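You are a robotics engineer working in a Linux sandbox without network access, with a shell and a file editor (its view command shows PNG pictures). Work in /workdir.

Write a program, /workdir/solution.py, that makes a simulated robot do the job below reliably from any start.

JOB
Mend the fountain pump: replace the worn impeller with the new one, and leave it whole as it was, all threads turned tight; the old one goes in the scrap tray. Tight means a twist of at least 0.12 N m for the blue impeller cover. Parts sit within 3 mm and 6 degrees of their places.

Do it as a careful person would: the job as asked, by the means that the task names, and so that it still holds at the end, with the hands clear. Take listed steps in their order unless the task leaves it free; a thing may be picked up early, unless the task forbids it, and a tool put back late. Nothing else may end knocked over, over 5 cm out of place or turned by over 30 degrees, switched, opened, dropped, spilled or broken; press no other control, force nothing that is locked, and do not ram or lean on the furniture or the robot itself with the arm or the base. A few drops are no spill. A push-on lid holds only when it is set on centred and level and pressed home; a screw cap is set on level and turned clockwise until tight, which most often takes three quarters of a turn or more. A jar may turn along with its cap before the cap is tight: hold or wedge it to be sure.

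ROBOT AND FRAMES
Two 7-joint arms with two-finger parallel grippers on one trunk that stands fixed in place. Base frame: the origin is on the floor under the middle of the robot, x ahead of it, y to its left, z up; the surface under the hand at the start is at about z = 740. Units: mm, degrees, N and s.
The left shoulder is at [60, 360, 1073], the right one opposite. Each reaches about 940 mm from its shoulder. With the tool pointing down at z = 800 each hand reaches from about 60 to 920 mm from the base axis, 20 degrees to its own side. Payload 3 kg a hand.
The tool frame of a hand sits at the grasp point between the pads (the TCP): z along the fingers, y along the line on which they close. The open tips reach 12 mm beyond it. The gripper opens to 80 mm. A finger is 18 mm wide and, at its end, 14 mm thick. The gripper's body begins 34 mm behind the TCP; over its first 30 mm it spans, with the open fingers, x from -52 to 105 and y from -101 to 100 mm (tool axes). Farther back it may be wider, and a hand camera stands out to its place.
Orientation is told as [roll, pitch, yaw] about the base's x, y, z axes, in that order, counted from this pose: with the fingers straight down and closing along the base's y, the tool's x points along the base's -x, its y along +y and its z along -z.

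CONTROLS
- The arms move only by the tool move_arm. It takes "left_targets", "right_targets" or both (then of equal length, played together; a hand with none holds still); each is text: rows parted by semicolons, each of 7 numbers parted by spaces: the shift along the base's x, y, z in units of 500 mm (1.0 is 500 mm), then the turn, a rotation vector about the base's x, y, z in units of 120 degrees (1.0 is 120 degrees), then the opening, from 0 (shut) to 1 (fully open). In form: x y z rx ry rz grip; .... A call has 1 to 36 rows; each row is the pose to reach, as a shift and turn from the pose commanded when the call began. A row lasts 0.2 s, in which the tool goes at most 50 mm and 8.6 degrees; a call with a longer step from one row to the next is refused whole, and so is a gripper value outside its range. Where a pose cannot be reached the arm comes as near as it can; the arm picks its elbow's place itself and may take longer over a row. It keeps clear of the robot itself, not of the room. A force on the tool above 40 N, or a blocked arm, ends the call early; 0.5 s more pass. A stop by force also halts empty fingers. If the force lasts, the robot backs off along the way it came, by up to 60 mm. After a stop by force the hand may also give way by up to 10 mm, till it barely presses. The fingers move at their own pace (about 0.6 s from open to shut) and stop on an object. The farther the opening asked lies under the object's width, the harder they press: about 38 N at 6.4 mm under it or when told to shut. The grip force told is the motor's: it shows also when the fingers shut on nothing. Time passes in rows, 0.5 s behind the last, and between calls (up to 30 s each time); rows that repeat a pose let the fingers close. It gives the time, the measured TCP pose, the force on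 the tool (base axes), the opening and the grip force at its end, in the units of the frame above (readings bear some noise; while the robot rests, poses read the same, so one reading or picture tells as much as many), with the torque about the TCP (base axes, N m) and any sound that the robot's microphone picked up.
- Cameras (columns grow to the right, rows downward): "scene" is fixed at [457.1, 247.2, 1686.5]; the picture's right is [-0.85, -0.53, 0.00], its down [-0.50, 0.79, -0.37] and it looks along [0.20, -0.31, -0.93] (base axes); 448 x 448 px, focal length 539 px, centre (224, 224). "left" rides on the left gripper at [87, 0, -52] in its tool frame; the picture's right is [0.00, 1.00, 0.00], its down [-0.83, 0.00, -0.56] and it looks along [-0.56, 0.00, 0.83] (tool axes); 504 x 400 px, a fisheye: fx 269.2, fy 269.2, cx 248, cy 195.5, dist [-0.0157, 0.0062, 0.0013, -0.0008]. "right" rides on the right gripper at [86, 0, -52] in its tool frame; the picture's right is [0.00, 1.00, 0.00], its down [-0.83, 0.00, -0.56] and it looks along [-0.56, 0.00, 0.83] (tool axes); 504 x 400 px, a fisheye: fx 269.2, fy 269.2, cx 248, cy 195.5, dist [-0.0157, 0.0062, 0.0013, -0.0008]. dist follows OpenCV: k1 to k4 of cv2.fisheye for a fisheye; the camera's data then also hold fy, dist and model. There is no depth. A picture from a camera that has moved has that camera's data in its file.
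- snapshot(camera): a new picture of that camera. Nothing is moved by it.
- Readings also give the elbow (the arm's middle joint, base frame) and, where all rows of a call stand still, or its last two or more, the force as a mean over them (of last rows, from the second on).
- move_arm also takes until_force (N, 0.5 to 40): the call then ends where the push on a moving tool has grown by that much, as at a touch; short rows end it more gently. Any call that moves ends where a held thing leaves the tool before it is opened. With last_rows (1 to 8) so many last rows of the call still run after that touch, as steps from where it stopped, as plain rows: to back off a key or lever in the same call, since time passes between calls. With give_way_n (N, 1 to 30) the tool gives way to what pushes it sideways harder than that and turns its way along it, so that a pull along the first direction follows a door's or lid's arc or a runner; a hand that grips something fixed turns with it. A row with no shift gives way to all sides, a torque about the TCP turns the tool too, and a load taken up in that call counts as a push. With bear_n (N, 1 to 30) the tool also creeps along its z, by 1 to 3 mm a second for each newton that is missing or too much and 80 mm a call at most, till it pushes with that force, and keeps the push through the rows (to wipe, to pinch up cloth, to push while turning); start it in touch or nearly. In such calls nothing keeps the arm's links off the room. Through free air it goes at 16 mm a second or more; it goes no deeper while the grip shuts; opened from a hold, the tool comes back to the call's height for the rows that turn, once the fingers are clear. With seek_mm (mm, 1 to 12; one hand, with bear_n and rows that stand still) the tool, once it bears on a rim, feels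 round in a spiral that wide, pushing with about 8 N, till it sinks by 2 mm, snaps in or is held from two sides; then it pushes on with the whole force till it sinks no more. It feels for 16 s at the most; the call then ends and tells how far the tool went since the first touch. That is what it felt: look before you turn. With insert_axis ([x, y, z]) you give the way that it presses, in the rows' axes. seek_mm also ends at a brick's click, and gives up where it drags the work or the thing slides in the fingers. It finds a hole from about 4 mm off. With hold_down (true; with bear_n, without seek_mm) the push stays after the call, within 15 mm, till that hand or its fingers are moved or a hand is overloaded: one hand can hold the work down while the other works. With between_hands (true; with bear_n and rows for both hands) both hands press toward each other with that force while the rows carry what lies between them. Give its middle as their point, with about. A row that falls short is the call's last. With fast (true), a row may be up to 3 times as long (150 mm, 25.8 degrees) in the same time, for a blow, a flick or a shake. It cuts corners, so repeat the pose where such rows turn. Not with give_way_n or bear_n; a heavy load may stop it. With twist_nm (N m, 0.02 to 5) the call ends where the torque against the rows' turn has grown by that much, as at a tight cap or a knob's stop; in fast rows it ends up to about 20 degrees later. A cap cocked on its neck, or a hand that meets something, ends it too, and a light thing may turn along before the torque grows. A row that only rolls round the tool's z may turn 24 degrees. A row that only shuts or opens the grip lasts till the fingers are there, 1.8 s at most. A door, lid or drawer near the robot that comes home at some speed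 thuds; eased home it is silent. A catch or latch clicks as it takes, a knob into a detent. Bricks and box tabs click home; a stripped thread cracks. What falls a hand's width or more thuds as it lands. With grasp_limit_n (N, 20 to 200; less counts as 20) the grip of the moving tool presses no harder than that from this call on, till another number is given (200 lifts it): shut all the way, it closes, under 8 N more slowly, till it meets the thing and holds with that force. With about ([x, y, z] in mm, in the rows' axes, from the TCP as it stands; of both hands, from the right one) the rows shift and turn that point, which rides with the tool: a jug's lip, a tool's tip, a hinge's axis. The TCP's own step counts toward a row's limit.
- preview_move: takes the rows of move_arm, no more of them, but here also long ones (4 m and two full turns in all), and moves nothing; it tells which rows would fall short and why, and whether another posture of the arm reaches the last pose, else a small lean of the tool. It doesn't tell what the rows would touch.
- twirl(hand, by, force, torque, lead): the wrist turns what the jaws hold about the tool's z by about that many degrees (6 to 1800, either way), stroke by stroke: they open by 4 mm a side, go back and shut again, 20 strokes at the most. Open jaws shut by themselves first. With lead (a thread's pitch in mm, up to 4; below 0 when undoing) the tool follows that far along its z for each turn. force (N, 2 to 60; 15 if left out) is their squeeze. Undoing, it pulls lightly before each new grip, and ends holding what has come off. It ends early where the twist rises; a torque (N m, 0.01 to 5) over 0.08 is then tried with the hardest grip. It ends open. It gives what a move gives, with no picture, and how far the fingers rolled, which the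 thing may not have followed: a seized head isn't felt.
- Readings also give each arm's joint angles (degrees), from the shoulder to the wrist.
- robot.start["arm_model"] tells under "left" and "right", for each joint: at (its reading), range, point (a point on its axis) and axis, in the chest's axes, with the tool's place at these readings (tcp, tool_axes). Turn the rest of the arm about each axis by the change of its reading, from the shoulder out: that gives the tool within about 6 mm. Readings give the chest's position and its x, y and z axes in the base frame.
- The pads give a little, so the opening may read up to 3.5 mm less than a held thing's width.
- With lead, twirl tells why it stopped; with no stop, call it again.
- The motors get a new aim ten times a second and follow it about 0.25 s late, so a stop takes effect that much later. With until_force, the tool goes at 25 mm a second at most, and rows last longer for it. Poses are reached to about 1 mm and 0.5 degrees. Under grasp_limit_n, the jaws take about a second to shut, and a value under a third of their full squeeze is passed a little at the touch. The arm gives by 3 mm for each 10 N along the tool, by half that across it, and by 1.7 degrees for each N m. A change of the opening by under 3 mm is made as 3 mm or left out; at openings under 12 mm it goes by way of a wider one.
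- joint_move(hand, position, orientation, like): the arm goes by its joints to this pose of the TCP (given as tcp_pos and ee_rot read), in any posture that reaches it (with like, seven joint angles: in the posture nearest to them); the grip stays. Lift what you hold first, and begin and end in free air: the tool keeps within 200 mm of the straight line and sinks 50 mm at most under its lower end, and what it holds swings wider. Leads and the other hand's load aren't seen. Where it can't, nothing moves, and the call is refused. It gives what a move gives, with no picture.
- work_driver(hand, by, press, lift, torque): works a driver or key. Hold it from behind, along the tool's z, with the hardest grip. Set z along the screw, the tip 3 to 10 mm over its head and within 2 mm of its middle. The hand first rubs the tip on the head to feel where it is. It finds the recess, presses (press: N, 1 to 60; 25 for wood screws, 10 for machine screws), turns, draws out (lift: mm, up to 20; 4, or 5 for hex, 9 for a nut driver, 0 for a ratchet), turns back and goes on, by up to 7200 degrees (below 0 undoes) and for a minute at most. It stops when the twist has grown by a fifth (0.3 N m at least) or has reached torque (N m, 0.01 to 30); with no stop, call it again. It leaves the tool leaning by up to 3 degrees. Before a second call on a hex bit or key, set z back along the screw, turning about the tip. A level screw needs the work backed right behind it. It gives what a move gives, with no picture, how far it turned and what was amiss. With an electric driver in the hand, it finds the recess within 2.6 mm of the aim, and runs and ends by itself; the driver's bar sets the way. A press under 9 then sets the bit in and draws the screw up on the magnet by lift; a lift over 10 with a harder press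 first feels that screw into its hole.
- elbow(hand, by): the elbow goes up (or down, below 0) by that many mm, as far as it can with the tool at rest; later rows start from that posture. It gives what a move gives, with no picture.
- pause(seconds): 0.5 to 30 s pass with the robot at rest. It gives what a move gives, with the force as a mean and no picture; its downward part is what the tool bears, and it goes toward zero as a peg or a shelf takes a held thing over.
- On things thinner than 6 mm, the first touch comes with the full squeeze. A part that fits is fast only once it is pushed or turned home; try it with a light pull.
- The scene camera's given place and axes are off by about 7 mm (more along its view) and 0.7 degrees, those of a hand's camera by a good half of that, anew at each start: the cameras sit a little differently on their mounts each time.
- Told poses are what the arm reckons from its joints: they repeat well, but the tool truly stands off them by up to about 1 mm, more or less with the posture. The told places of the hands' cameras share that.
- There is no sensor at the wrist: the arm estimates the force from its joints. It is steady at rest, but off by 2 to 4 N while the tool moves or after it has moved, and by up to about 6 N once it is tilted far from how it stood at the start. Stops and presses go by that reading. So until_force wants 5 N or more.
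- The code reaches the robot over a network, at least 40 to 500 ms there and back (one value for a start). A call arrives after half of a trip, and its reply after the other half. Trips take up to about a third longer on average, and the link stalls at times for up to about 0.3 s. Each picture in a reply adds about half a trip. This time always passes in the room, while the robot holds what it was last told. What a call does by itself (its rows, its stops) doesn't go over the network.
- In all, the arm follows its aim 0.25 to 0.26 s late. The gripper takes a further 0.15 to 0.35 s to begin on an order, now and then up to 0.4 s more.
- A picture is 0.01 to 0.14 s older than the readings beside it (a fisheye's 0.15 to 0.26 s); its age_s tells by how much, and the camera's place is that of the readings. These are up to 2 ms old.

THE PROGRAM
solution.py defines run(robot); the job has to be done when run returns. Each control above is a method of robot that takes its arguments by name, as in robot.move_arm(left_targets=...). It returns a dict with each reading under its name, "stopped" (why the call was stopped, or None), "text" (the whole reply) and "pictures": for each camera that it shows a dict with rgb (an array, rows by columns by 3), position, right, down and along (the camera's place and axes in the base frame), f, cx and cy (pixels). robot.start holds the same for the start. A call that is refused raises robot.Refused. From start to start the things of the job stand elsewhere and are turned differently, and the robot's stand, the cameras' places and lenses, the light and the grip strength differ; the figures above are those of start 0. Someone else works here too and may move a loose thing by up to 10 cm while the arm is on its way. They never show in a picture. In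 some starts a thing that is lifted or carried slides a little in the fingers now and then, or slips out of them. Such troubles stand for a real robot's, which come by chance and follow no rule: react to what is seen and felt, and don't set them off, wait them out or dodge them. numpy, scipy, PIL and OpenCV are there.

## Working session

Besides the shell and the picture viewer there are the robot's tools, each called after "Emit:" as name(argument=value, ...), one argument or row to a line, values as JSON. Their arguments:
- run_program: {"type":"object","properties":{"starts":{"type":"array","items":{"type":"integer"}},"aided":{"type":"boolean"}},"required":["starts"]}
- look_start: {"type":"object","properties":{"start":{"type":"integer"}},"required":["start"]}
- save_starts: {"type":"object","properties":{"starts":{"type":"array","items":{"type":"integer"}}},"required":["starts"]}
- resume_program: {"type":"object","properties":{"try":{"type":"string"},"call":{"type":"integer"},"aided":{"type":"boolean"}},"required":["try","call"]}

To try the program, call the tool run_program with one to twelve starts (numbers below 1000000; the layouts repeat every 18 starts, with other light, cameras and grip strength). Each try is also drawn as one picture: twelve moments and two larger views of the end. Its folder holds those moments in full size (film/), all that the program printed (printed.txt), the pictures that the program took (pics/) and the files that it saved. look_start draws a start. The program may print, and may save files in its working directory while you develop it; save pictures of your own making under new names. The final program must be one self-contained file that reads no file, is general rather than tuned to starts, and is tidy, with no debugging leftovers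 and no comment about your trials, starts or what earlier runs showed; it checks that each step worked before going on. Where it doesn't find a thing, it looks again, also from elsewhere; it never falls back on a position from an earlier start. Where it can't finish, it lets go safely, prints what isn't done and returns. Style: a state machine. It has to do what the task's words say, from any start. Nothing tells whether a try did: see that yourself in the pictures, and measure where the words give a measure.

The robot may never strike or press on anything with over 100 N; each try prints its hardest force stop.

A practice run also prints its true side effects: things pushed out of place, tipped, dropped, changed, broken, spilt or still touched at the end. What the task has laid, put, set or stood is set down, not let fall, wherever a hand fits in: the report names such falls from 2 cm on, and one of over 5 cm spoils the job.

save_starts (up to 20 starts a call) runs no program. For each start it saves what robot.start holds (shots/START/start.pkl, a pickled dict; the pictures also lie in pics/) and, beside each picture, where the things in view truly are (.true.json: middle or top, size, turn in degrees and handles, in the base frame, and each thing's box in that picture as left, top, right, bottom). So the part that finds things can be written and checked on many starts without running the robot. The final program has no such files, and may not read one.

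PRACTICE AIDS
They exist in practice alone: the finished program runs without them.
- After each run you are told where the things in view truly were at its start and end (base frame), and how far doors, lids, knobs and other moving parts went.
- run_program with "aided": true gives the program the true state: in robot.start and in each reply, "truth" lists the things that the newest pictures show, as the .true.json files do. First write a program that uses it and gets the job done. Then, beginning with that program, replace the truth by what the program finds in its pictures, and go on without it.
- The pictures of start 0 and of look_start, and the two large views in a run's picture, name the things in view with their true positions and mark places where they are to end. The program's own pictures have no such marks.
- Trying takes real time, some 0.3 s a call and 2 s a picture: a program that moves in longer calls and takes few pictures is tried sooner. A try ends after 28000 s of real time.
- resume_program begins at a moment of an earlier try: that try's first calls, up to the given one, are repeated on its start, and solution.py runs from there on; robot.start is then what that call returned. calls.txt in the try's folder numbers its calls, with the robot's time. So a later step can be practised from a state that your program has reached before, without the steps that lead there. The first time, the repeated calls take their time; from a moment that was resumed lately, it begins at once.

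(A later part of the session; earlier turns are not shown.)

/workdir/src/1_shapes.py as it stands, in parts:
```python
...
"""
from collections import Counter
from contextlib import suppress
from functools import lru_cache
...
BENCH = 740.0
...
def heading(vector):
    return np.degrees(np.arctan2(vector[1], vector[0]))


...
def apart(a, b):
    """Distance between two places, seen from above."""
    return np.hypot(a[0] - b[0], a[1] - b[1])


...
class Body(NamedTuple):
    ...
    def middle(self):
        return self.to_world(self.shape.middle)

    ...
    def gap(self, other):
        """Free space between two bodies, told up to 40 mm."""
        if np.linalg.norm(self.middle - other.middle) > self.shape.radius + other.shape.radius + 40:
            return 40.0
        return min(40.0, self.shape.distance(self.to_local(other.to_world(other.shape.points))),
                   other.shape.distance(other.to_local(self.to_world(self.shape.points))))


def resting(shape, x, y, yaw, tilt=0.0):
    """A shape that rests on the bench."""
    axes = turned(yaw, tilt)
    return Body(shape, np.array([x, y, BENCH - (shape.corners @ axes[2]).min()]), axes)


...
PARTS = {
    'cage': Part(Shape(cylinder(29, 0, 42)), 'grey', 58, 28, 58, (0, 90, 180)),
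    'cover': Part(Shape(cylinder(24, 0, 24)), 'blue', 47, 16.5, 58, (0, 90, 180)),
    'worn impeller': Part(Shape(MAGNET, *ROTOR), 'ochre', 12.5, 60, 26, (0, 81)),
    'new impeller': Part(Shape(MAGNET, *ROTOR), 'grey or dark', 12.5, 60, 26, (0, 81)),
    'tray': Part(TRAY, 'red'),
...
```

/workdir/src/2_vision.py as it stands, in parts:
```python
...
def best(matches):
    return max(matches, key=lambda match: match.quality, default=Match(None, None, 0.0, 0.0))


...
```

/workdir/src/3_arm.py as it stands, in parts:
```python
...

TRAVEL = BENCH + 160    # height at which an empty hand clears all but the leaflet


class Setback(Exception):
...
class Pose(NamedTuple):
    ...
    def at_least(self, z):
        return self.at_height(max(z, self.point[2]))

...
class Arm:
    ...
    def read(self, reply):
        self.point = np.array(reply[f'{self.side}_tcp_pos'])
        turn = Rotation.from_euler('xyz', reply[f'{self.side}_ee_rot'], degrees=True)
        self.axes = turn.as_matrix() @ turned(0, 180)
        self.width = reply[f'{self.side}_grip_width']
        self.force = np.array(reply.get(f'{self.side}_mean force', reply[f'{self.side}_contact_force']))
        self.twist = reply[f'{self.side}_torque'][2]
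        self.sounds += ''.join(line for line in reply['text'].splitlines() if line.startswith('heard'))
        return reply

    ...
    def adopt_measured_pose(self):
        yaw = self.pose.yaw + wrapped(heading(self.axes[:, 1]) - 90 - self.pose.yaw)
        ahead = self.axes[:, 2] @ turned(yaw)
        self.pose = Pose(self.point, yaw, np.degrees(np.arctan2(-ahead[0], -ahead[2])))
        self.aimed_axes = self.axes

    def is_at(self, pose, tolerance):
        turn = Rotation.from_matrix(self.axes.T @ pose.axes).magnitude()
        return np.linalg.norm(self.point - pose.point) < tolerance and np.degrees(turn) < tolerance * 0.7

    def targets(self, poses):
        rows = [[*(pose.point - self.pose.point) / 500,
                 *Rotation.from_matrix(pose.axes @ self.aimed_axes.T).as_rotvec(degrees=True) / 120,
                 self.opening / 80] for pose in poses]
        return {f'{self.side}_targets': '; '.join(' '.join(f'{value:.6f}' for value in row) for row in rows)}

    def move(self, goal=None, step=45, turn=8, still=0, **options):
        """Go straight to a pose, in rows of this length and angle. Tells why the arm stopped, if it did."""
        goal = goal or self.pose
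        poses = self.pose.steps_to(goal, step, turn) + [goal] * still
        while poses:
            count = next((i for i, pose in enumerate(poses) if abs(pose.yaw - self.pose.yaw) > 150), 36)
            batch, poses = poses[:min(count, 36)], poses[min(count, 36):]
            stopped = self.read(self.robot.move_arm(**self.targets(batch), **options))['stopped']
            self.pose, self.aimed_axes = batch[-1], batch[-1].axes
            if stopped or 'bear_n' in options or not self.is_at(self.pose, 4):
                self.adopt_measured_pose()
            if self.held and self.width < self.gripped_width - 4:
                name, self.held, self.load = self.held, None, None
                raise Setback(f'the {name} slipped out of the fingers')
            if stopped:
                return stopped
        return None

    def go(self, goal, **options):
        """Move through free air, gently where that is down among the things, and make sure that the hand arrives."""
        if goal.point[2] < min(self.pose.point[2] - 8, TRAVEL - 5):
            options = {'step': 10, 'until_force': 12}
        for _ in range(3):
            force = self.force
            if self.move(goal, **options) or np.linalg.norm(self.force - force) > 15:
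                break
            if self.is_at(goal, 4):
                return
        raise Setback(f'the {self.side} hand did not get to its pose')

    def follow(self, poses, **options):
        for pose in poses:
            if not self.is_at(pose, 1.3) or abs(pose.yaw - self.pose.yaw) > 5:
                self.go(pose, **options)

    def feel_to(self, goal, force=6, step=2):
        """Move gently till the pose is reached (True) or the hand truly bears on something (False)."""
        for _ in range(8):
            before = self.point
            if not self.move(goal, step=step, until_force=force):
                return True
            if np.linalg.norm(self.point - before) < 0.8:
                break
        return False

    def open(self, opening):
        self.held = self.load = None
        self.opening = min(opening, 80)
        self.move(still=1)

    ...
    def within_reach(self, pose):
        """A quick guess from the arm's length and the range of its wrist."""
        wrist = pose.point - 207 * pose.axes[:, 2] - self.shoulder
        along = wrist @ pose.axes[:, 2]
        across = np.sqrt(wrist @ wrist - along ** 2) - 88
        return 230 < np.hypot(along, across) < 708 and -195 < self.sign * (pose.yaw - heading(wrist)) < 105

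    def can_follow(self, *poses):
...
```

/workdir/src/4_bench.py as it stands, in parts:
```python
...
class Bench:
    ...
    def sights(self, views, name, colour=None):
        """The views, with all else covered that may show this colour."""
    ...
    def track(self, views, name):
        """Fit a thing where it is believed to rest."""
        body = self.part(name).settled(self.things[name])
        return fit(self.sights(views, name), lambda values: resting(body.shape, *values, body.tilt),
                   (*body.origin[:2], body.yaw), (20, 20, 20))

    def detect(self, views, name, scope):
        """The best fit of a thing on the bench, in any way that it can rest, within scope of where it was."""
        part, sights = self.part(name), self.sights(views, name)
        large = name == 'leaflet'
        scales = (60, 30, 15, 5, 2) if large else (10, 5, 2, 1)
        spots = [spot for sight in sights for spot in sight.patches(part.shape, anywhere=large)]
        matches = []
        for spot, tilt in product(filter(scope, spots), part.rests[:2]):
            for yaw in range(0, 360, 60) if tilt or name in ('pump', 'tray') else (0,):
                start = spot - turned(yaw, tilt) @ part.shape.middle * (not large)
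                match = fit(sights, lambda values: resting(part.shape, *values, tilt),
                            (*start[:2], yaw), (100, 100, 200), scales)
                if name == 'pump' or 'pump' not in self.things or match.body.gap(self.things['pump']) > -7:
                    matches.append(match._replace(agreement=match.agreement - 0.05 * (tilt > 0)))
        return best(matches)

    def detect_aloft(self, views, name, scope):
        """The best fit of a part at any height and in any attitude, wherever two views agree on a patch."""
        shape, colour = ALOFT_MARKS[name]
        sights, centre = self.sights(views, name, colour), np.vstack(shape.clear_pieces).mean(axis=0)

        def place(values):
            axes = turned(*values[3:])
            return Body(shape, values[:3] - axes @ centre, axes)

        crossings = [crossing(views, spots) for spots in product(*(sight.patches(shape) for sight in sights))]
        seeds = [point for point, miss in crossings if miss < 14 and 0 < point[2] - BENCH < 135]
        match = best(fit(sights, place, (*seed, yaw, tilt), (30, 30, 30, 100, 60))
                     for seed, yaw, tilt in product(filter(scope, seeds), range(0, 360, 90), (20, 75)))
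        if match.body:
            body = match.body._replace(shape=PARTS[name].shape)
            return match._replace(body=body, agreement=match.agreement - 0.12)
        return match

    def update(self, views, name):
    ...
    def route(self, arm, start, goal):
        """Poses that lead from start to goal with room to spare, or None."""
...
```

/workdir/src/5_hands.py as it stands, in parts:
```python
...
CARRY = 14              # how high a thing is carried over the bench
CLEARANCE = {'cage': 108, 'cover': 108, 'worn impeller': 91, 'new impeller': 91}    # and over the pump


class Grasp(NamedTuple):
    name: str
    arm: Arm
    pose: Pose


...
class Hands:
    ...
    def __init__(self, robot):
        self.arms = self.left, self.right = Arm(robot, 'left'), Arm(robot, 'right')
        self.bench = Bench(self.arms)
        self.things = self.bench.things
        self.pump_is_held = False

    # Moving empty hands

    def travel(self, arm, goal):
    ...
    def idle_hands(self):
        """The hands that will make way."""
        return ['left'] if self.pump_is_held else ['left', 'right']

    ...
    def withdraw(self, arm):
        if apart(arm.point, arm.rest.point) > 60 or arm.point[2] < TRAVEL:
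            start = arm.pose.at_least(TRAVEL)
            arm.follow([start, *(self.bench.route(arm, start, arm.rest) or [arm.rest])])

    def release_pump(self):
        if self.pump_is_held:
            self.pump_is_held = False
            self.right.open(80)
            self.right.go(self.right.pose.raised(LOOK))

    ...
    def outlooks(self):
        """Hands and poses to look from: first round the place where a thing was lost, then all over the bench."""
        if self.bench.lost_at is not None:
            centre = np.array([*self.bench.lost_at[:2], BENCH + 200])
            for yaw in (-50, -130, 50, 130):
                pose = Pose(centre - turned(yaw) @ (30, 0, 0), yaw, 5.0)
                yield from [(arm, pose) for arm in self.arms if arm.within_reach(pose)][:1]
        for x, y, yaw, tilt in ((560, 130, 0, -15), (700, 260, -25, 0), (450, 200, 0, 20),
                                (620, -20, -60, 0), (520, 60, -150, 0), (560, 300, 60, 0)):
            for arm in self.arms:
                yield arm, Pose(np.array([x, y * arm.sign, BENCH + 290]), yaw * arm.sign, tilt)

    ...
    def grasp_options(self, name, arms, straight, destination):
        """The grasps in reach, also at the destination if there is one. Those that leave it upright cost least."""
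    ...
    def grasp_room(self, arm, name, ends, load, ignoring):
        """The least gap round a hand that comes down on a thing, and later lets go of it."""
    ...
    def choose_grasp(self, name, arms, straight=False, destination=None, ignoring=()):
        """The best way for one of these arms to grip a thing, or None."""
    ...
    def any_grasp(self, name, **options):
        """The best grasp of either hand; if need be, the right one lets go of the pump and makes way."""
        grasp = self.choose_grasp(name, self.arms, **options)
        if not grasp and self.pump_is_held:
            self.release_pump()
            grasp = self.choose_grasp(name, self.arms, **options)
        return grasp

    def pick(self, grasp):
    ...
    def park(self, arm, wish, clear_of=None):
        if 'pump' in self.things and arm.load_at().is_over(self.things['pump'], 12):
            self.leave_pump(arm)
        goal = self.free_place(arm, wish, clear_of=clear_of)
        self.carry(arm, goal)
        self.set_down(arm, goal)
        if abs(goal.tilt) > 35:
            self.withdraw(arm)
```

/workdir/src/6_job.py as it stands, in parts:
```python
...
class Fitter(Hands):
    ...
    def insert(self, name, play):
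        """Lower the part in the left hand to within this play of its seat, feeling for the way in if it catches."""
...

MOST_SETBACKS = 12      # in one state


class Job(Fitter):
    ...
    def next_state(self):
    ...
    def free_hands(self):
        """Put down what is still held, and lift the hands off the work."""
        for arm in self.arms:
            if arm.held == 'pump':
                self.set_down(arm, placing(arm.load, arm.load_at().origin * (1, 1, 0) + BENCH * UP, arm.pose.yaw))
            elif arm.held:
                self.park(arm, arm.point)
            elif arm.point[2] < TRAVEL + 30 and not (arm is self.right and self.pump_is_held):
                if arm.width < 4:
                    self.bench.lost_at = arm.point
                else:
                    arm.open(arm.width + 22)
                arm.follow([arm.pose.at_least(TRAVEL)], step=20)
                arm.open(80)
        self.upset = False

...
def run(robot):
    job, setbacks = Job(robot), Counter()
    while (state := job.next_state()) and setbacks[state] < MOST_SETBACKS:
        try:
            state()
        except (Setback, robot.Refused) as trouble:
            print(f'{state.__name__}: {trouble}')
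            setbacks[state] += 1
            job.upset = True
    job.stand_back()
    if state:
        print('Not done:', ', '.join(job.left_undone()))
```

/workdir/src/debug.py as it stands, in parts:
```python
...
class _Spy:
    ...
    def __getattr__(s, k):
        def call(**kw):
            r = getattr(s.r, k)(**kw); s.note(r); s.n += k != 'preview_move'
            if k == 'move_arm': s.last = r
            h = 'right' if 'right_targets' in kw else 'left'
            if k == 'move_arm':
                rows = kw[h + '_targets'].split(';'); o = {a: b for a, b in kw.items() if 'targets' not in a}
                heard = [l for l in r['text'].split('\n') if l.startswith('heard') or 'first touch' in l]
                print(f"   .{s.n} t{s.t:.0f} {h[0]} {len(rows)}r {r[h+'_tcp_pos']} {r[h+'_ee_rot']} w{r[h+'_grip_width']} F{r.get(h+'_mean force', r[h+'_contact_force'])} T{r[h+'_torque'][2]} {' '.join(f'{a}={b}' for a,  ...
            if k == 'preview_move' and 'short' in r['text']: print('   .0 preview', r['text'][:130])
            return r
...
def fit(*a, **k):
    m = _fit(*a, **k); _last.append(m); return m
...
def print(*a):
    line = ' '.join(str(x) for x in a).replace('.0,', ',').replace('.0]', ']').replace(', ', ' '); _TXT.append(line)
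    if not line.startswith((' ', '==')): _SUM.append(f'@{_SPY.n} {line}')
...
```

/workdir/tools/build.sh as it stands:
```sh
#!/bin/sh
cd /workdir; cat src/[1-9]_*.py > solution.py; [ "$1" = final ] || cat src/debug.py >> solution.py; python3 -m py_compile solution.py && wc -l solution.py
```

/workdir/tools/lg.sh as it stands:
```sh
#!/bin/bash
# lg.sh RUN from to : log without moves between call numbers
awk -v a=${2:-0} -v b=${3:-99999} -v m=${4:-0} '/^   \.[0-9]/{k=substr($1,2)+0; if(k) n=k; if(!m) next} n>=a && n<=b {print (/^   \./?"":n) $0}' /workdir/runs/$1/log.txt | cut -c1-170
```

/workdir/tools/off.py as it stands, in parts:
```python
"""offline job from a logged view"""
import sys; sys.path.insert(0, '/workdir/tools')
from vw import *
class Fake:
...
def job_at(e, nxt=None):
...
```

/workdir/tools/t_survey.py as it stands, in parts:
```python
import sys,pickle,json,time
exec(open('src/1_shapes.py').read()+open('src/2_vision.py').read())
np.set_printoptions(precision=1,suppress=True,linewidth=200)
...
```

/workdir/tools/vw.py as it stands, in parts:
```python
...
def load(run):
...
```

View /workdir/view/v.png

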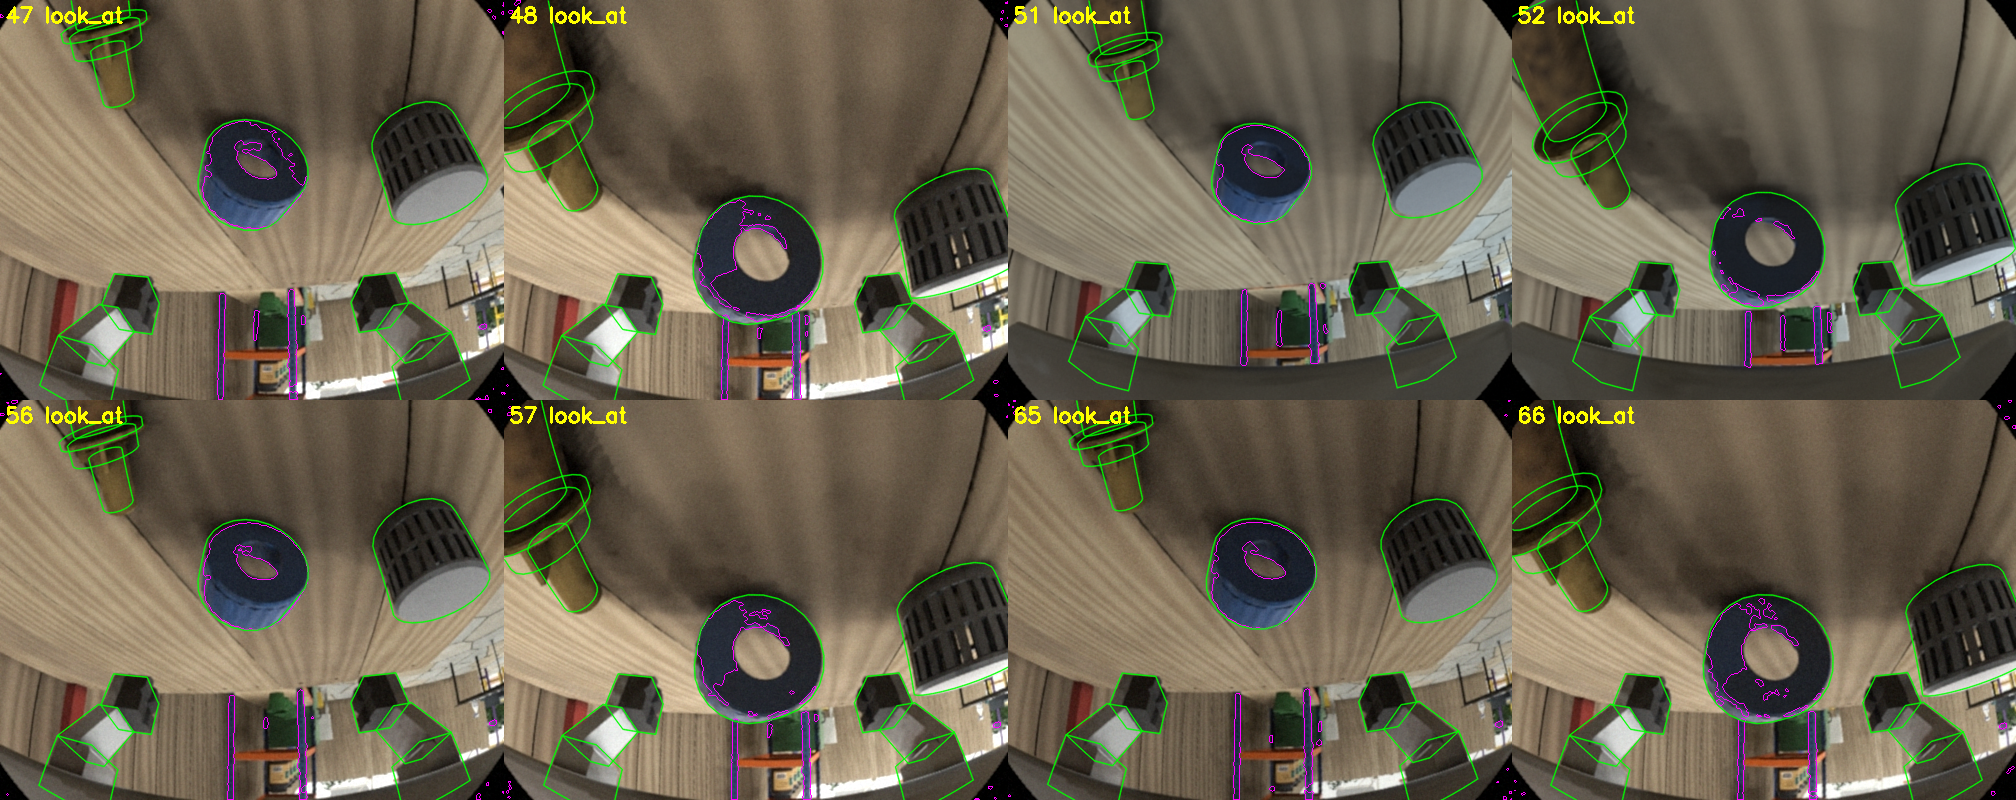

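```bash
cd /workdir && tools/lg.sh 026_start22 96 200 | grep -v '  load\|== free' | cut -c1-135 | head -36; echo; tools/lg.sh 026_start20 425 445 1 | cut -c1-135| head -30
```

```text
111take_off_cover: the cover slipped (TEST DROP)
113== search
117  top cover [13 14] q0.61 [478.7  47.8 747.9] True true [478 47 820]
117== take_off_cover
125  top cover [15 16] q0.49 [478.3  47.8 748.4] False true [478 47 820]
125take_off_cover: the cover is not seen on top of the pump
129== search
133  top cover [17 18] q0.56 [478.2  48.  748. ] False true [477 47 820]
133  see cover v[17 18] q0.22/0.89 n22  err [ 1.1 -0.1 -2.4] tilt 26/28 true [477 47 820] shade24=0.98
133== rescue_stray
133  pick cover left [477.6  49.1 822.4] yaw -78 tilt -20 body yaw 102 tilt 26
144rescue_stray: the cover slipped out of the fingers
147== search
151  top cover [19 20] q0.12 [478.2  79.7 685.5] False true [487 97 752]
151  see cover v[19 20] q0.67/0.67 n21  err [-1.   1.2  0. ] tilt 0/0 true [487 97 752] shade24=0.88
151== take_out_worn
157  top worn impeller [21 22] q0.73 [479.2  39.1 738.4] True true [478 39 799]
167  put worn impeller [589.4 139.  800. ] yaw -120 tilt 0
169take_out_worn: the worn impeller slipped out of the fingers
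171== search
175  top worn impeller [23 24] q0.16 [519.9  35.2 707.5] False true [589 137 773]
175  see worn impeller v[23 24] q0.77/0.77 n28  err [0.1 1.7 0. ] tilt 0/0 true [589 137 773]
175  see cover v[23 24] q0.71/0.71 n1  err [-0.5 -0.5  0. ] tilt 0/0 true [487 97 752] shade24=0.85
175== put_in_new
179put_in_new: no hand can get at the new impeller
182== search
188  top new impeller [25 26] q0.00 [589.4  42.6 752.8] False true [870 254 773]
188  see new impeller v[25 26] q0.58/0.81 n43  err [  9.5   9.1 -14.3] tilt 4/0 true [870 254 773]
188== put_in_new
192  see pump v[27] q0.77/0.77 n1  err [-0.4  0.5  0. ] yaw -0 tilt 0/0 true [478 15 784]
197  pick new impeller left [879.4 261.1 788.3] yaw -60 tilt -20 body yaw 86 tilt 4
199  see new impeller v[28] q0.80/0.80 n1  err [-0.7  3.   0. ] tilt 0/0 true [870 254 773]

   .425 t821 l 12r [630 -68 940.6] [-0.1 4.9 -49.8] w79.6 F[-0.3 -0.4 -1.3] T0.06   
   .428 t827 l 11r [668.2 -69 940] [-0.2 5.1 -129.7] w79.6 F[0 0.6 0] T0.05   
428  top worn impeller [63 64] q0.63 [570.6   6.2 719.6] False true [446 -111 755]
428  see worn impeller v[63 64] q0.27/0.79 n21  err [-1.9  4.1 -0.3] tilt 81/81 true [446 -111 755]
428== scrap_worn
428  pick worn impeller left [ 473.5 -104.5  759.3] yaw -25 tilt 45 body yaw 5 tilt 81
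   .431 t834 l 15r [473.5 -104.6 901.4] [0.4 44.9 -24.9] w46.4 F[-1.5 0 0.1] T0.06   
   .432 t838 l 8r [473.4 -104.8 824.9] [0.3 44.9 -25.1] w46.4 F[0.3 -0.3 0.6] T0.34 until_force=12  
432  see worn impeller v[65] q0.67/0.67 n1  err [ 0.6  0.9 -0.3] tilt 81/81 true [446 -111 755]
   .435 t841 l 1r [476.3 -107.4 824.6] [0.3 44.9 -25.1] w46.4 F[-0.9 0.3 0.6] T0.22   
   .436 t844 l 11r [475.9 -107.7 781.5] [0.3 44.9 -25.1] w46.4 F[-0.8 -1.5 -0.4] T0.11 until_force=8  
436  see worn impeller v[66] q0.64/0.64 n1  err [ 0.7  1.  -0.3] tilt 81/81 true [446 -111 755]
   .439 t848 l 6r [476.1 -108.4 759.1] [0.3 44.9 -25.1] w46.4 F[-1.5 0.4 0.7] T0.33 until_force=8  
   .440 t850 l 3r [476.5 -108.3 759.5] [0.3 44.8 -24.8] w0.0 F[-1.76 -0.66 0.5] T0.23   
440scrap_worn: the fingers missed the worn impeller
440== free_hands
   .441 t852 l 8r [476.6 -107.3 899.7] [0.3 44.8 -24.7] w0.0 F[-1.1 -0.6 -1.9] T0.21   
   .442 t854 l 2r [476.5 -107.4 899.7] [0.3 44.8 -24.7] w80.0 F[-1.56 -1.24 -1.15] T0.13   
442== search
   .443 t856 l 6r [457.7 -85.3 939.5] [-0.2 4.8 -50] w80.0 F[-0.2 0.6 -0.8] T0.13   
```

```bash
cd /workdir && tools/lg.sh 026_start19 474 489 1 | cut -c1-165 | awk '!(/preview/ && ++c>2)'
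```

```text
   .476 t799 r 1r [609.4 92.4 824.1] [0.2 55.1 -54.8] w45.9 F[4.6 1.1 0.4] T0.31   
   .477 t801 r 11r [609.6 92 781] [0.2 55.1 -54.8] w45.9 F[2 2.1 0.9] T0.13 until_force=8  
477  see worn impeller v[72] q0.69/0.69 n1  err [-0.3 -0.7 -0.3] tilt 81/81 true [593 117 755]
   .480 t804 r 6r [609.8 92.2 759.5] [0.2 55.1 -54.8] w45.9 F[3.5 1.9 1.2] T0.15 until_force=8  
   .481 t806 r 3r [609.8 92.2 759.5] [0.2 55.1 -54.8] w11.4 F[3.35 1.79 1.26] T0.15   
   .482 t807 r 2r [610.6 92.2 773.4] [0.2 55 -54.8] w11.4 F[2.8 2.3 -1] T0.21   
   .0 preview right hand would fall short: row 1 2 4 5 6 (row 1: the arm is stretched; short by 3.0 mm and 9.0 degrees; another posture of t
   .0 preview right hand would fall short: row 1 2 3 4 5 6 (row 1: the arm is stretched; short by 4.0 mm and 10.0 degrees; another posture 
   .483 t808 r 2r [609.9 92.3 814.5] [0.2 55 -54.8] w11.4 F[3.3 1.3 -2.1] T0.23   
   .484 t810 r 3r [630.7 139.3 817.3] [-0.2 55 -54.9] w11.4 F[2.2 -1.1 -1.5] T0.1   
   .485 t811 r 24r [623.7 142.2 816.9] [0 44.5 -36.2] w11.4 F[4.1 3.8 -0.8] T0.25   
   .486 t812 r 21r [623.6 140.9 816.9] [0.2 43.9 -35.1] w11.4 F[1.7 2 -1.2] T0.1   
   .487 t813 r 21r [621.9 140.5 817.1] [-0.1 43.4 -34.5] w11.4 F[3.5 -0.2 -0.7] T0.0   
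487scrap_worn: the right hand did not get to its pose
487== free_hands
   .488 t814 r 1r [621.7 140.3 815.1] [0 43.4 -34.5] w11.4 F[3.3 2.2 -0.2] T0.2   
   .489 t817 r 12r [622 140.9 817.1] [0.1 -25.6 0.1] w11.4 F[3.9 1.4 -0.9] T0.15   
489  put worn impeller [621.7 140.8 803. ] yaw 0 tilt -26
```

```bash
cd /workdir && tools/lg.sh 026_start22 0 20 | cut -c1-135; tools/lg.sh 026_start22 175 180 1 | cut -c1-200; cat > /tmp/t.py <<'EOF'
import sys; sys.path.insert(0, '/workdir/tools')
from off import *
log = load('026_start22'); e = log[25]; j = job_at(log[24])
print({n: b.origin for n, b in j.things.items()})
print(j.choose_grasp('new impeller', j.arms)); print(j.choose_grasp('new impeller', j.arms, straight=True))
o = sorted(j.grasp_options('new impeller', j.arms, False, None), key=itemgetter(0))
for c, arm, ends, l in o[:400:12]: print(round(c), arm.side, ends[0].yaw, ends[0].tilt, round(j.grasp_room(arm, 'new impeller', ends, l, ['left', 'right']), 1), end=' | ')
EOF
python3 /tmp/t.py
```

```text
== calibrate_cameras
4== search
13  see leaflet v[2 3] q0.71/0.71 n2  err [0.2 0.1 0. ] tilt 0/0 true [930 -15 873]
13  see pump v[2 3] q0.29/0.60 n42  err [0.7 0.6 0. ] yaw -2 tilt 0/0 true [731 115 784]
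13  see tray v[2 3] q0.37/0.74 n12  err [ 0.3 -2.2  0. ] tilt 0/0 true [710 -135 757]
13  see new impeller v[2 3] q0.63/0.70 n42  err [  9.5   6.4 -18.3] tilt 81/0 true [870 254 773]
13== bring_pump
16  pick pump left [741.4 135.9 826. ] yaw -90 tilt 0 body yaw -116 tilt 0
18  see pump v[4] q0.79/0.79 n1  err [0.2 2.6 0. ] yaw 0 tilt 0/0 true [731 115 784]
   .175 t312 l 11r [609.5 161 939.9] [0.1 5.1 -130.2] w79.9 F[-0.1 -2.2 -0.6] T0.04   
175  top worn impeller [23 24] q0.16 [519.9  35.2 707.5] False true [589 137 773]
175  see worn impeller v[23 24] q0.77/0.77 n28  err [0.1 1.7 0. ] tilt 0/0 true [589 137 773]
175  see cover v[23 24] q0.71/0.71 n1  err [-0.5 -0.5  0. ] tilt 0/0 true [487 97 752] shade24=0.85
175== put_in_new
   .178 t316 r 2r [478.2 -19.4 780.5] [0.1 70.6 -90.5] w79.9 F[-1.9 -0.14 2.55] T-0.37   
   .179 t318 r 2r [478 -18.6 845.2] [-0.2 70.5 -90.8] w79.9 F[0.2 1.5 0.7] T-0.38   
179put_in_new: no hand can get at the new impeller
179== free_hands
   .180 t319 r 2r [477.9 -18.4 845.6] [0.1 70.6 -90.5] w79.9 F[1.38 -0.75 2.22] T-0.3   
{'leaflet': array([834. , -22.9, 740. ]), 'tray': array([ 710.3, -137.2,  740. ]), 'new impeller': array([849. , 248.9, 749.5]), 'pump': array([479.2,  39.1, 740. ]), 'cage': array([408.7, 277.3, 740. ]), 'cover': array([486. ,  98.2, 740. ])}
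None
None
310 left -159.28027419362087 30 -36.6 | 361 left -174.28027419362087 40 -25.5 | 
```

```bash
cd /workdir && python3 - <<'EOF'
import re
def sub(path, old, new):
    s = open(path).read(); assert s.count(old) == 1, (path, old, s.count(old)); open(path, 'w').write(s.replace(old, new))
S, V, A, B, H, J = ['src/' + n for n in ('1_shapes.py', '2_vision.py', '3_arm.py', '4_bench.py', '5_hands.py', '6_job.py')]
sub(S, "from collections import Counter\n", "from collections import Counter, deque\n")
# arm
sub(A, "TRAVEL = BENCH + 160    # height at which an empty hand clears all but the leaflet\n",
 "TRAVEL = BENCH + 160    # height at which an empty hand clears all but the leaflet\nEASY_POSTURE = [0, -28, 0, 158, 0, 50, 0]   # the joints of an arm at its rest, elbow up\n")
sub(A, "        self.width = reply[f'{self.side}_grip_width']\n", "        self.joints = np.array(reply[f'{self.side}_joint angles'])\n        self.width = reply[f'{self.side}_grip_width']\n")
sub(A, "        self.twist = reply[f'{self.side}_torque'][2]\n", "")
sub(A, '''        rows = [[*(pose.point - self.pose.point) / 500,
                 *Rotation.from_matrix(pose.axes @ self.aimed_axes.T).as_rotvec(degrees=True) / 120,
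                 self.opening / 80] for pose in poses]
        return {f'{self.side}_targets': '; '.join(' '.join(f'{value:.6f}' for value in row) for row in rows)}
''', '''        """The rows for these poses, led in by a few more where the hand stands askew."""
        turns = Rotation.from_matrix([pose.axes @ self.aimed_axes.T for pose in poses]).as_rotvec(degrees=True)
        rows = np.c_[[(pose.point - self.pose.point) / 500 for pose in poses], turns / 120]
        lead_in = np.linspace(0, rows[0], int(np.linalg.norm(turns[0]) / 8.3) + 1, endpoint=False)[1:]
        lines = (' '.join(f'{value:.6f}' for value in (*row, self.opening / 80)) for row in (*lead_in, *rows))
        return {f'{self.side}_targets': '; '.join(lines)}
''')
sub(A, '''            count = next((i for i, pose in enumerate(poses) if abs(pose.yaw - self.pose.yaw) > 150), 36)
            batch, poses = poses[:min(count, 36)], poses[min(count, 36):]
''', '''            batch = [pose for pose in poses[:30] if abs(pose.yaw - self.pose.yaw) < 150]
            poses = poses[len(batch):]
''')
sub(A, '''        for _ in range(3):
            force = self.force
''', '''        for attempt in range(3):
            if attempt == 2:
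                self.read(self.robot.elbow(hand=self.side, by=150))
            force = self.force
''')
sub(A, '''    def feel_to(self''', '''    def unwind(self):
        """Bring the arm to its rest by its joints, if it is stuck on the way or stands there in a twisted posture."""
        if not self.is_at(self.rest, 4) or abs(self.joints - EASY_POSTURE).max() > 30:
            self.move(self.pose.at_least(self.rest.point[2]))
            self.read(self.robot.joint_move(hand=self.side, position=self.rest.point.tolist(),
                                            orientation=[0, 0, 0], like=EASY_POSTURE))
            self.pose = self.rest
            self.adopt_measured_pose()

    def feel_to(self''')
sub(A, '''        return 230 < np.hypot(along, across) < 708 and -195 < self.sign * (pose.yaw - heading(wrist)) < 105
''', '''        return (apart(wrist, (0, 0)) > 335 and np.hypot(along, across) < 708
                and -195 < self.sign * (pose.yaw - heading(wrist)) < 105)
''')
# bench
sub(B, '''        return fit(self.sights(views, name), lambda values: resting(body.shape, *values, body.tilt),
                   (*body.origin[:2], body.yaw), (20, 20, 20))
''', '''        colours = ('blue', 'grey') if name == 'cover' else (None,)     # in deep shade blue looks grey
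        return best(fit(self.sights(views, name, colour), lambda values: resting(body.shape, *values, body.tilt),
                        (*body.origin[:2], body.yaw), (20, 20, 20)) for colour in colours)

    def could_be(self, name, body):
        """Whether there is room for a thing in this place: on the bench, and not inside the pump."""
        pump = self.things.get('pump') if name != 'pump' else None
        inside = pump and body.middle[2] < BENCH + 50 and body.gap(pump) < -7
        return body.origin[0] < 1000 and abs(body.origin[1]) < 490 and not inside
''')
sub(B, '''                if name == 'pump' or 'pump' not in self.things or match.body.gap(self.things['pump']) > -7:
                    matches.append(match._replace(agreement=match.agreement - 0.05 * (tilt > 0)))
''', '''                if self.could_be(name, match.body):
                    matches.append(match._replace(agreement=match.agreement - doubt * (tilt > 0)))
''')
sub(B, '''        matches = []
''', '''        doubt = 0.15 if self.lost_at is None else 0.05      # that it lies on its side
        matches = []
''')
sub(B, '''        match = best(fit(sights, place, (*seed, yaw, tilt), (30, 30, 30, 100, 60))
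                     for seed, yaw, tilt in product(filter(scope, seeds), range(0, 360, 90), (20, 75)))
        if match.body:
            body = match.body._replace(shape=PARTS[name].shape)
            return match._replace(body=body, agreement=match.agreement - 0.12)
        return match
''', '''        matches = []
        for seed, yaw, tilt in product(filter(scope, seeds), range(0, 360, 90), (20, 75)):
            match = fit(sights, place, (*seed, yaw, tilt), (30, 30, 30, 100, 60))
            body = match.body._replace(shape=PARTS[name].shape)
            if self.could_be(name, body):
                matches.append(match._replace(body=body, agreement=match.agreement - 0.12))
        return best(matches)
''')
# hands
sub(H, "CLEARANCE = {", "CLEARANCE = {") 
sub(H, '''

class Grasp(''', '''VANTAGES = ((560, 130, 0, -15), (700, 260, -25, 0), (450, 200, 0, 20),     # x, y, yaw and tilt of the left hand
            (620, -20, -60, 0), (520, 60, -150, 0), (560, 300, 60, 0))


class Grasp(''')
sub(H, "        self.pump_is_held = False\n\n    # Moving empty", "        self.pump_is_held = False\n        self.vantages = deque(VANTAGES)\n\n    # Moving empty")
sub(H, '''        for x, y, yaw, tilt in ((560, 130, 0, -15), (700, 260, -25, 0), (450, 200, 0, 20),
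                                (620, -20, -60, 0), (520, 60, -150, 0), (560, 300, 60, 0)):
            for arm in self.arms:
''', '''        for x, y, yaw, tilt in list(self.vantages):
            self.vantages.rotate(-1)
            for arm in self.arms:
''')
sub(H, '''        if apart(arm.point, arm.rest.point) > 60 or arm.point[2] < TRAVEL:
            start = arm.pose.at_least(TRAVEL)
            arm.follow([start, *(self.bench.route(arm, start, arm.rest) or [arm.rest])])
''', '''        """Take an empty hand out of the way."""
        arm.follow([arm.pose.at_least(TRAVEL)])
        with suppress(Setback):
            arm.follow(self.bench.route(arm, arm.pose, arm.rest) or [arm.rest])
        arm.unwind()
''')
sub(H, '''        """The best grasp of either hand; if need be, the right one lets go of the pump and makes way."""
        grasp = self.choose_grasp(name, self.arms, **options)
        if not grasp and self.pump_is_held:
            self.release_pump()
            grasp = self.choose_grasp(name, self.arms, **options)
        return grasp
''', '''        """The best grasp of either hand; if need be, both first let go and start afresh from their rest."""
        if grasp := self.choose_grasp(name, self.arms, **options):
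            return grasp
        self.release_pump()
        for arm in self.arms:
            self.withdraw(arm)
        return self.choose_grasp(name, self.arms, **options)
''')
sub(H, "        if abs(goal.tilt) > 35:", "        if abs(goal.tilt) > 12:")
sub(J, '''            elif arm.point[2] < TRAVEL + 30 and not (arm is self.right and self.pump_is_held):
                if arm.width < 4:
                    self.bench.lost_at = arm.point
                else:
                    arm.open(arm.width + 22)
                arm.follow([arm.pose.at_least(TRAVEL)], step=20)
                arm.open(80)
''', '''            elif arm.side in self.idle_hands():
                if arm.width < 4:
                    self.bench.lost_at = arm.point
                elif arm.opening == 0:
                    arm.open(arm.width + 22)
                arm.follow([arm.pose.at_least(TRAVEL)], step=20)
                arm.opening = 80
                self.withdraw(arm)
''')
sub(J, "MOST_SETBACKS = 12      # in one state\n", "MOST_SETBACKS = 12      # in one state\nMOST_SWEEPS = 3         # of the whole bench in vain\n")
sub(J, "    while (state := job.next_state()) and setbacks[state] < MOST_SETBACKS:\n", "    while (state := job.next_state()) and setbacks[state] < (MOST_SWEEPS if state == job.search else MOST_SETBACKS):\n")
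D = 'src/debug.py'
sub(D, "            if k == 'move_arm': s.last = r\n", "            if k in ('move_arm', 'joint_move'): s.last = r\n            if k in ('joint_move', 'elbow'): print(f'  {k}', kw['hand'], np.round(r[kw['hand'] + '_joint angles']), r['stopped'])\n")
EOF
tools/build.sh && python3 /tmp/t.py | head -3
```

```text
1741 solution.py
{'leaflet': array([834. , -22.9, 740. ]), 'tray': array([ 710.3, -137.2,  740. ]), 'new impeller': array([849. , 248.9, 749.5]), 'pump': array([479.2,  39.1, 740. ]), 'cage': array([408.7, 277.3, 740. ]), 'cover': array([486. ,  98.2, 740. ])}
None
None
```

Emit:
run_program(
  starts=[21,24,25,26,27,28,29,30],
  aided=true,
)

```text
start 21: the program ran to its end; ended at 844 s after 472 calls; force stops 0; side effects: none; picture: runs/028_start21/film.png
truly, at the start (base frame, mm): fountain pump middle [686.0, -125.0, 784.0], turned -112.0 degrees; new impeller middle [724.0, 10.0, 773.0], turned -26.0 degrees; blue impeller cover middle [694.0, -104.0, 810.0], turned -112.0 degrees; grey strainer cage middle [694.0, -104.0, 819.0], turned -112.0 degrees; scrap tray top [710.0, -335.0, 744.0], turned -90.0 degrees; scrap tray middle [710.0, -335.0, 757.0], turned -90.0 degrees; leaflet middle [887.0, 17.0, 873.0], turned -87.0 degrees
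truly, at the end (base frame, mm): fountain pump middle [684.0, -124.0, 784.0], turned -115.0 degrees; blue impeller cover middle [694.0, -104.0, 810.0], turned -108.0 degrees; grey strainer cage middle [694.0, -104.0, 819.0], turned -143.0 degrees; worn impeller middle [712.0, -337.0, 777.0], turned -179.0 degrees; scrap tray top [710.0, -335.0, 744.0], turned -90.0 degrees; scrap tray middle [710.0, -335.0, 757.0], turned -90.0 degrees
@161 put_in_new: the new impeller slipped (TEST DROP)
@272 put_on_cover: the cover slipped (TEST DROP)

start 24: the program ran to its end; ended at 903 s after 557 calls; force stops 0; side effects: none; picture: runs/028_start24/film.png
truly, at the start (base frame, mm): fountain pump middle [663.0, 135.0, 784.0], turned -139.0 degrees; new impeller middle [761.0, 177.0, 773.0], turned 80.0 degrees; blue impeller cover middle [680.0, 149.0, 810.0], turned -139.0 degrees; grey strainer cage middle [680.0, 149.0, 819.0], turned -139.0 degrees; scrap tray top [710.0, -235.0, 744.0], turned -90.0 degrees; scrap tray middle [710.0, -235.0, 757.0], turned -90.0 degrees
truly, at the end (base frame, mm): fountain pump middle [663.0, 135.0, 784.0], turned -141.0 degrees; blue impeller cover middle [681.0, 149.0, 810.0], turned -52.0 degrees; grey strainer cage middle [681.0, 149.0, 819.0], turned 159.0 degrees; worn impeller middle [712.0, -238.0, 777.0], turned -90.0 degrees; scrap tray top [710.0, -235.0, 744.0], turned -90.0 degrees; scrap tray middle [710.0, -235.0, 757.0], turned -90.0 degrees
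@66 take_off_cage: the cage slipped (TEST DROP)
@113 take_off_cover: the cover slipped (TEST DROP)
@165 put_in_new: the new impeller slipped (TEST DROP)
@221 put_on_cover: the fingers missed the cover
@234 put_on_cover: the cover does not rest where or how it was believed to
@424 put_on_cage: the cage slipped (TEST DROP)

start 25: the program ran to its end; ended at 802 s after 456 calls; force stops 0; side effects: none; picture: runs/028_start25/film.png
truly, at the start (base frame, mm): fountain pump middle [720.0, -85.0, 784.0], turned -32.0 degrees; new impeller middle [727.0, 59.0, 773.0], turned 85.0 degrees; blue impeller cover middle [701.0, -73.0, 810.0], turned -32.0 degrees; grey strainer cage middle [701.0, -73.0, 819.0], turned -32.0 degrees; scrap tray top [760.0, -335.0, 744.0], turned -90.0 degrees; scrap tray middle [760.0, -335.0, 757.0], turned -90.0 degrees; leaflet middle [983.0, -47.0, 873.0], turned -93.0 degrees
truly, at the end (base frame, mm): fountain pump middle [720.0, -82.0, 784.0], turned -31.0 degrees; blue impeller cover middle [700.0, -71.0, 810.0], turned -63.0 degrees; grey strainer cage middle [700.0, -71.0, 819.0], turned -51.0 degrees; worn impeller middle [761.0, -335.0, 777.0], turned -90.0 degrees; scrap tray top [760.0, -335.0, 744.0], turned -90.0 degrees; scrap tray middle [760.0, -335.0, 757.0], turned -90.0 degrees
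@65 take_off_cage: the cage slipped (TEST DROP)
@162 put_in_new: the new impeller has slid in the fingers
@303 put_on_cage: the cage slipped (TEST DROP)
@334 put_on_cage: the cage slipped (TEST DROP)

start 26: the program ran to its end; ended at 1017 s after 639 calls; force stops 0; side effects: none; picture: runs/028_start26/film.png
truly, at the start (base frame, mm): fountain pump middle [690.0, 62.0, 784.0], turned -109.0 degrees; new impeller middle [631.0, 186.0, 773.0], turned 148.0 degrees; blue impeller cover middle [698.0, 83.0, 810.0], turned -109.0 degrees; grey strainer cage middle [698.0, 83.0, 819.0], turned -109.0 degrees; scrap tray top [710.0, -135.0, 744.0], turned -90.0 degrees; scrap tray middle [710.0, -135.0, 757.0], turned -90.0 degrees
truly, at the end (base frame, mm): fountain pump middle [690.0, 62.0, 784.0], turned -109.0 degrees; blue impeller cover middle [698.0, 83.0, 810.0], turned -3.0 degrees; grey strainer cage middle [698.0, 83.0, 819.0], turned -121.0 degrees; worn impeller middle [709.0, -137.0, 777.0], turned 133.0 degrees; scrap tray top [710.0, -135.0, 744.0], turned -90.0 degrees
@129 take_out_worn: the worn impeller slipped (TEST DROP)
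@234 put_on_cover: the cover slipped (TEST DROP)
@291 put_on_cover: the cover slipped (TEST DROP)
@303 put_on_cover: the cover does not rest where or how it was believed to
@451 put_on_cage: the cage slipped (TEST DROP)

start 27: the program ran to its end; ended at 722 s after 403 calls; force stops 0; side effects: none; picture: runs/028_start27/film.png
truly, at the start (base frame, mm): fountain pump middle [563.0, 57.0, 784.0], turned -141.0 degrees; new impeller middle [680.0, 62.0, 773.0], turned -120.0 degrees; blue impeller cover middle [580.0, 71.0, 810.0], turned -141.0 degrees; grey strainer cage middle [580.0, 71.0, 819.0], turned -141.0 degrees; scrap tray top [710.0, -185.0, 744.0], turned -90.0 degrees; scrap tray middle [710.0, -185.0, 757.0], turned -90.0 degrees; leaflet middle [895.0, 35.0, 873.0], turned -89.0 degrees
truly, at the end (base frame, mm): fountain pump middle [562.0, 58.0, 784.0], turned -143.0 degrees; blue impeller cover middle [580.0, 71.0, 810.0], turned 171.0 degrees; grey strainer cage middle [580.0, 71.0, 819.0], turned -171.0 degrees; worn impeller middle [712.0, -186.0, 777.0], turned -139.0 degrees; scrap tray top [710.0, -185.0, 744.0], turned -90.0 degrees; scrap tray middle [710.0, -185.0, 757.0], turned -90.0 degrees
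@132 take_out_worn: the worn impeller slipped (TEST DROP)
@163 put_in_new: the new impeller slipped (TEST DROP)

start 28: the program ran to its end; ended at 794 s after 493 calls; force stops 0; side effects: none; picture: runs/028_start28/film.png
truly, at the start (base frame, mm): fountain pump middle [584.0, 67.0, 784.0], turned -120.0 degrees; new impeller middle [699.0, 59.0, 773.0], turned 147.0 degrees; blue impeller cover middle [595.0, 87.0, 810.0], turned -120.0 degrees; grey strainer cage middle [595.0, 87.0, 819.0], turned -120.0 degrees; scrap tray top [710.0, -235.0, 744.0], turned -90.0 degrees; scrap tray middle [710.0, -235.0, 757.0], turned -90.0 degrees
truly, at the end (base frame, mm): fountain pump middle [582.0, 70.0, 784.0], turned -122.0 degrees; blue impeller cover middle [594.0, 89.0, 810.0], turned -170.0 degrees; grey strainer cage middle [594.0, 89.0, 819.0], turned -149.0 degrees; worn impeller middle [711.0, -236.0, 777.0], turned 112.0 degrees; scrap tray top [710.0, -235.0, 744.0], turned -90.0 degrees; scrap tray middle [710.0, -235.0, 757.0], turned -90.0 degrees
@129 take_out_worn: the worn impeller slipped out of the fingers
@332 scrap_worn: the worn impeller slipped (TEST DROP)
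@357 scrap_worn: the worn impeller slipped out of the fingers
@381 scrap_worn: the worn impeller slipped (TEST DROP)

start 29: the program ran to its end; ended at 908 s after 567 calls; force stops 0; side effects: none; picture: runs/028_start29/film.png
truly, at the start (base frame, mm): fountain pump middle [754.0, 200.0, 784.0], turned -38.0 degrees; new impeller middle [742.0, 87.0, 773.0], turned 19.0 degrees; blue impeller cover middle [736.0, 213.0, 810.0], turned -38.0 degrees; grey strainer cage middle [736.0, 213.0, 819.0], turned -38.0 degrees; scrap tray top [760.0, -185.0, 744.0], turned -90.0 degrees; scrap tray middle [760.0, -185.0, 757.0], turned -90.0 degrees
truly, at the end (base frame, mm): fountain pump middle [753.0, 202.0, 784.0], turned -36.0 degrees; blue impeller cover middle [735.0, 215.0, 810.0], turned 45.0 degrees; grey strainer cage middle [735.0, 215.0, 819.0], turned 7.0 degrees; worn impeller middle [760.0, -185.0, 777.0], turned -180.0 degrees; scrap tray top [760.0, -185.0, 744.0], turned -90.0 degrees
@64 take_off_cage: the cage slipped (TEST DROP)
@211 put_on_cover: the cover slipped (TEST DROP)
@378 put_on_cage: the cage slipped (TEST DROP)
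@391 put_on_cage: the cage does not rest where or how it was believed to
@471 scrap_worn: the worn impeller slipped (TEST DROP)

start 30: the program ran to its end; ended at 733 s after 424 calls; force stops 0; side effects: none; picture: runs/028_start30/film.png
truly, at the start (base frame, mm): fountain pump middle [748.0, 36.0, 784.0], turned -157.0 degrees; new impeller middle [850.0, -5.0, 773.0], turned -173.0 degrees; blue impeller cover middle [769.0, 44.0, 810.0], turned -157.0 degrees; grey strainer cage middle [769.0, 44.0, 819.0], turned -157.0 degrees; scrap tray top [810.0, -285.0, 744.0], turned -90.0 degrees; scrap tray middle [810.0, -285.0, 757.0], turned -90.0 degrees
truly, at the end (base frame, mm): fountain pump middle [749.0, 36.0, 784.0], turned -158.0 degrees; blue impeller cover middle [770.0, 45.0, 810.0], turned -160.0 degrees; grey strainer cage middle [770.0, 45.0, 819.0], turned 174.0 degrees; worn impeller middle [812.0, -286.0, 777.0], turned -92.0 degrees; scrap tray top [810.0, -285.0, 744.0], turned -90.0 degrees
@129 take_out_worn: the worn impeller slipped (TEST DROP)
@146 rescue_stray: the worn impeller slipped (TEST DROP)
```

```bash
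cd /workdir && cp -r src bak/src_028; ls runs/028_start26 runs/028_start26/film | head -30; grep -c 'joint_move\|elbow' runs/028_*/log.txt; grep -h 'elbow\|joint_move' runs/028_*/log.txt | head -8
```

```text
runs/028_start26:
calls.txt
film
film.png
log.txt
pics
printed.txt
solution.py
views.pkl

runs/028_start26/film:
00_0s.png
01_38s.png
02_83s.png
03_119s.png
04_170s.png
05_246s.png
06_343s.png
07_476s.png
08_666s.png
09_779s.png
10_912s.png
11_1017s.png
runs/028_start21/log.txt:0
runs/028_start24/log.txt:3
runs/028_start25/log.txt:1
runs/028_start26/log.txt:5
runs/028_start27/log.txt:1
runs/028_start28/log.txt:1
runs/028_start29/log.txt:3
runs/028_start30/log.txt:2
  joint_move left [ -2. -28.  -2. 158.  -1.  50.  -3.] None
  joint_move left [ -1. -28.  -2. 158.  -1.  50.  -2.] None
  joint_move left [ -2. -28.  -2. 158.  -1.  50.  -2.] None
  joint_move left [ -2. -28.  -2. 158.  -1.  50.  -2.] None
  joint_move left [ -2. -28.  -2. 158.  -1.  50.  -2.] None
  joint_move left [ -1. -28.  -2. 158.  -1.  50.  -3.] None
  joint_move left [ -1. -28.  -2. 158.  -1.  50.  -3.] None
  joint_move left [ -1. -28.  -2. 158.  -1.  50.  -2.] None
```

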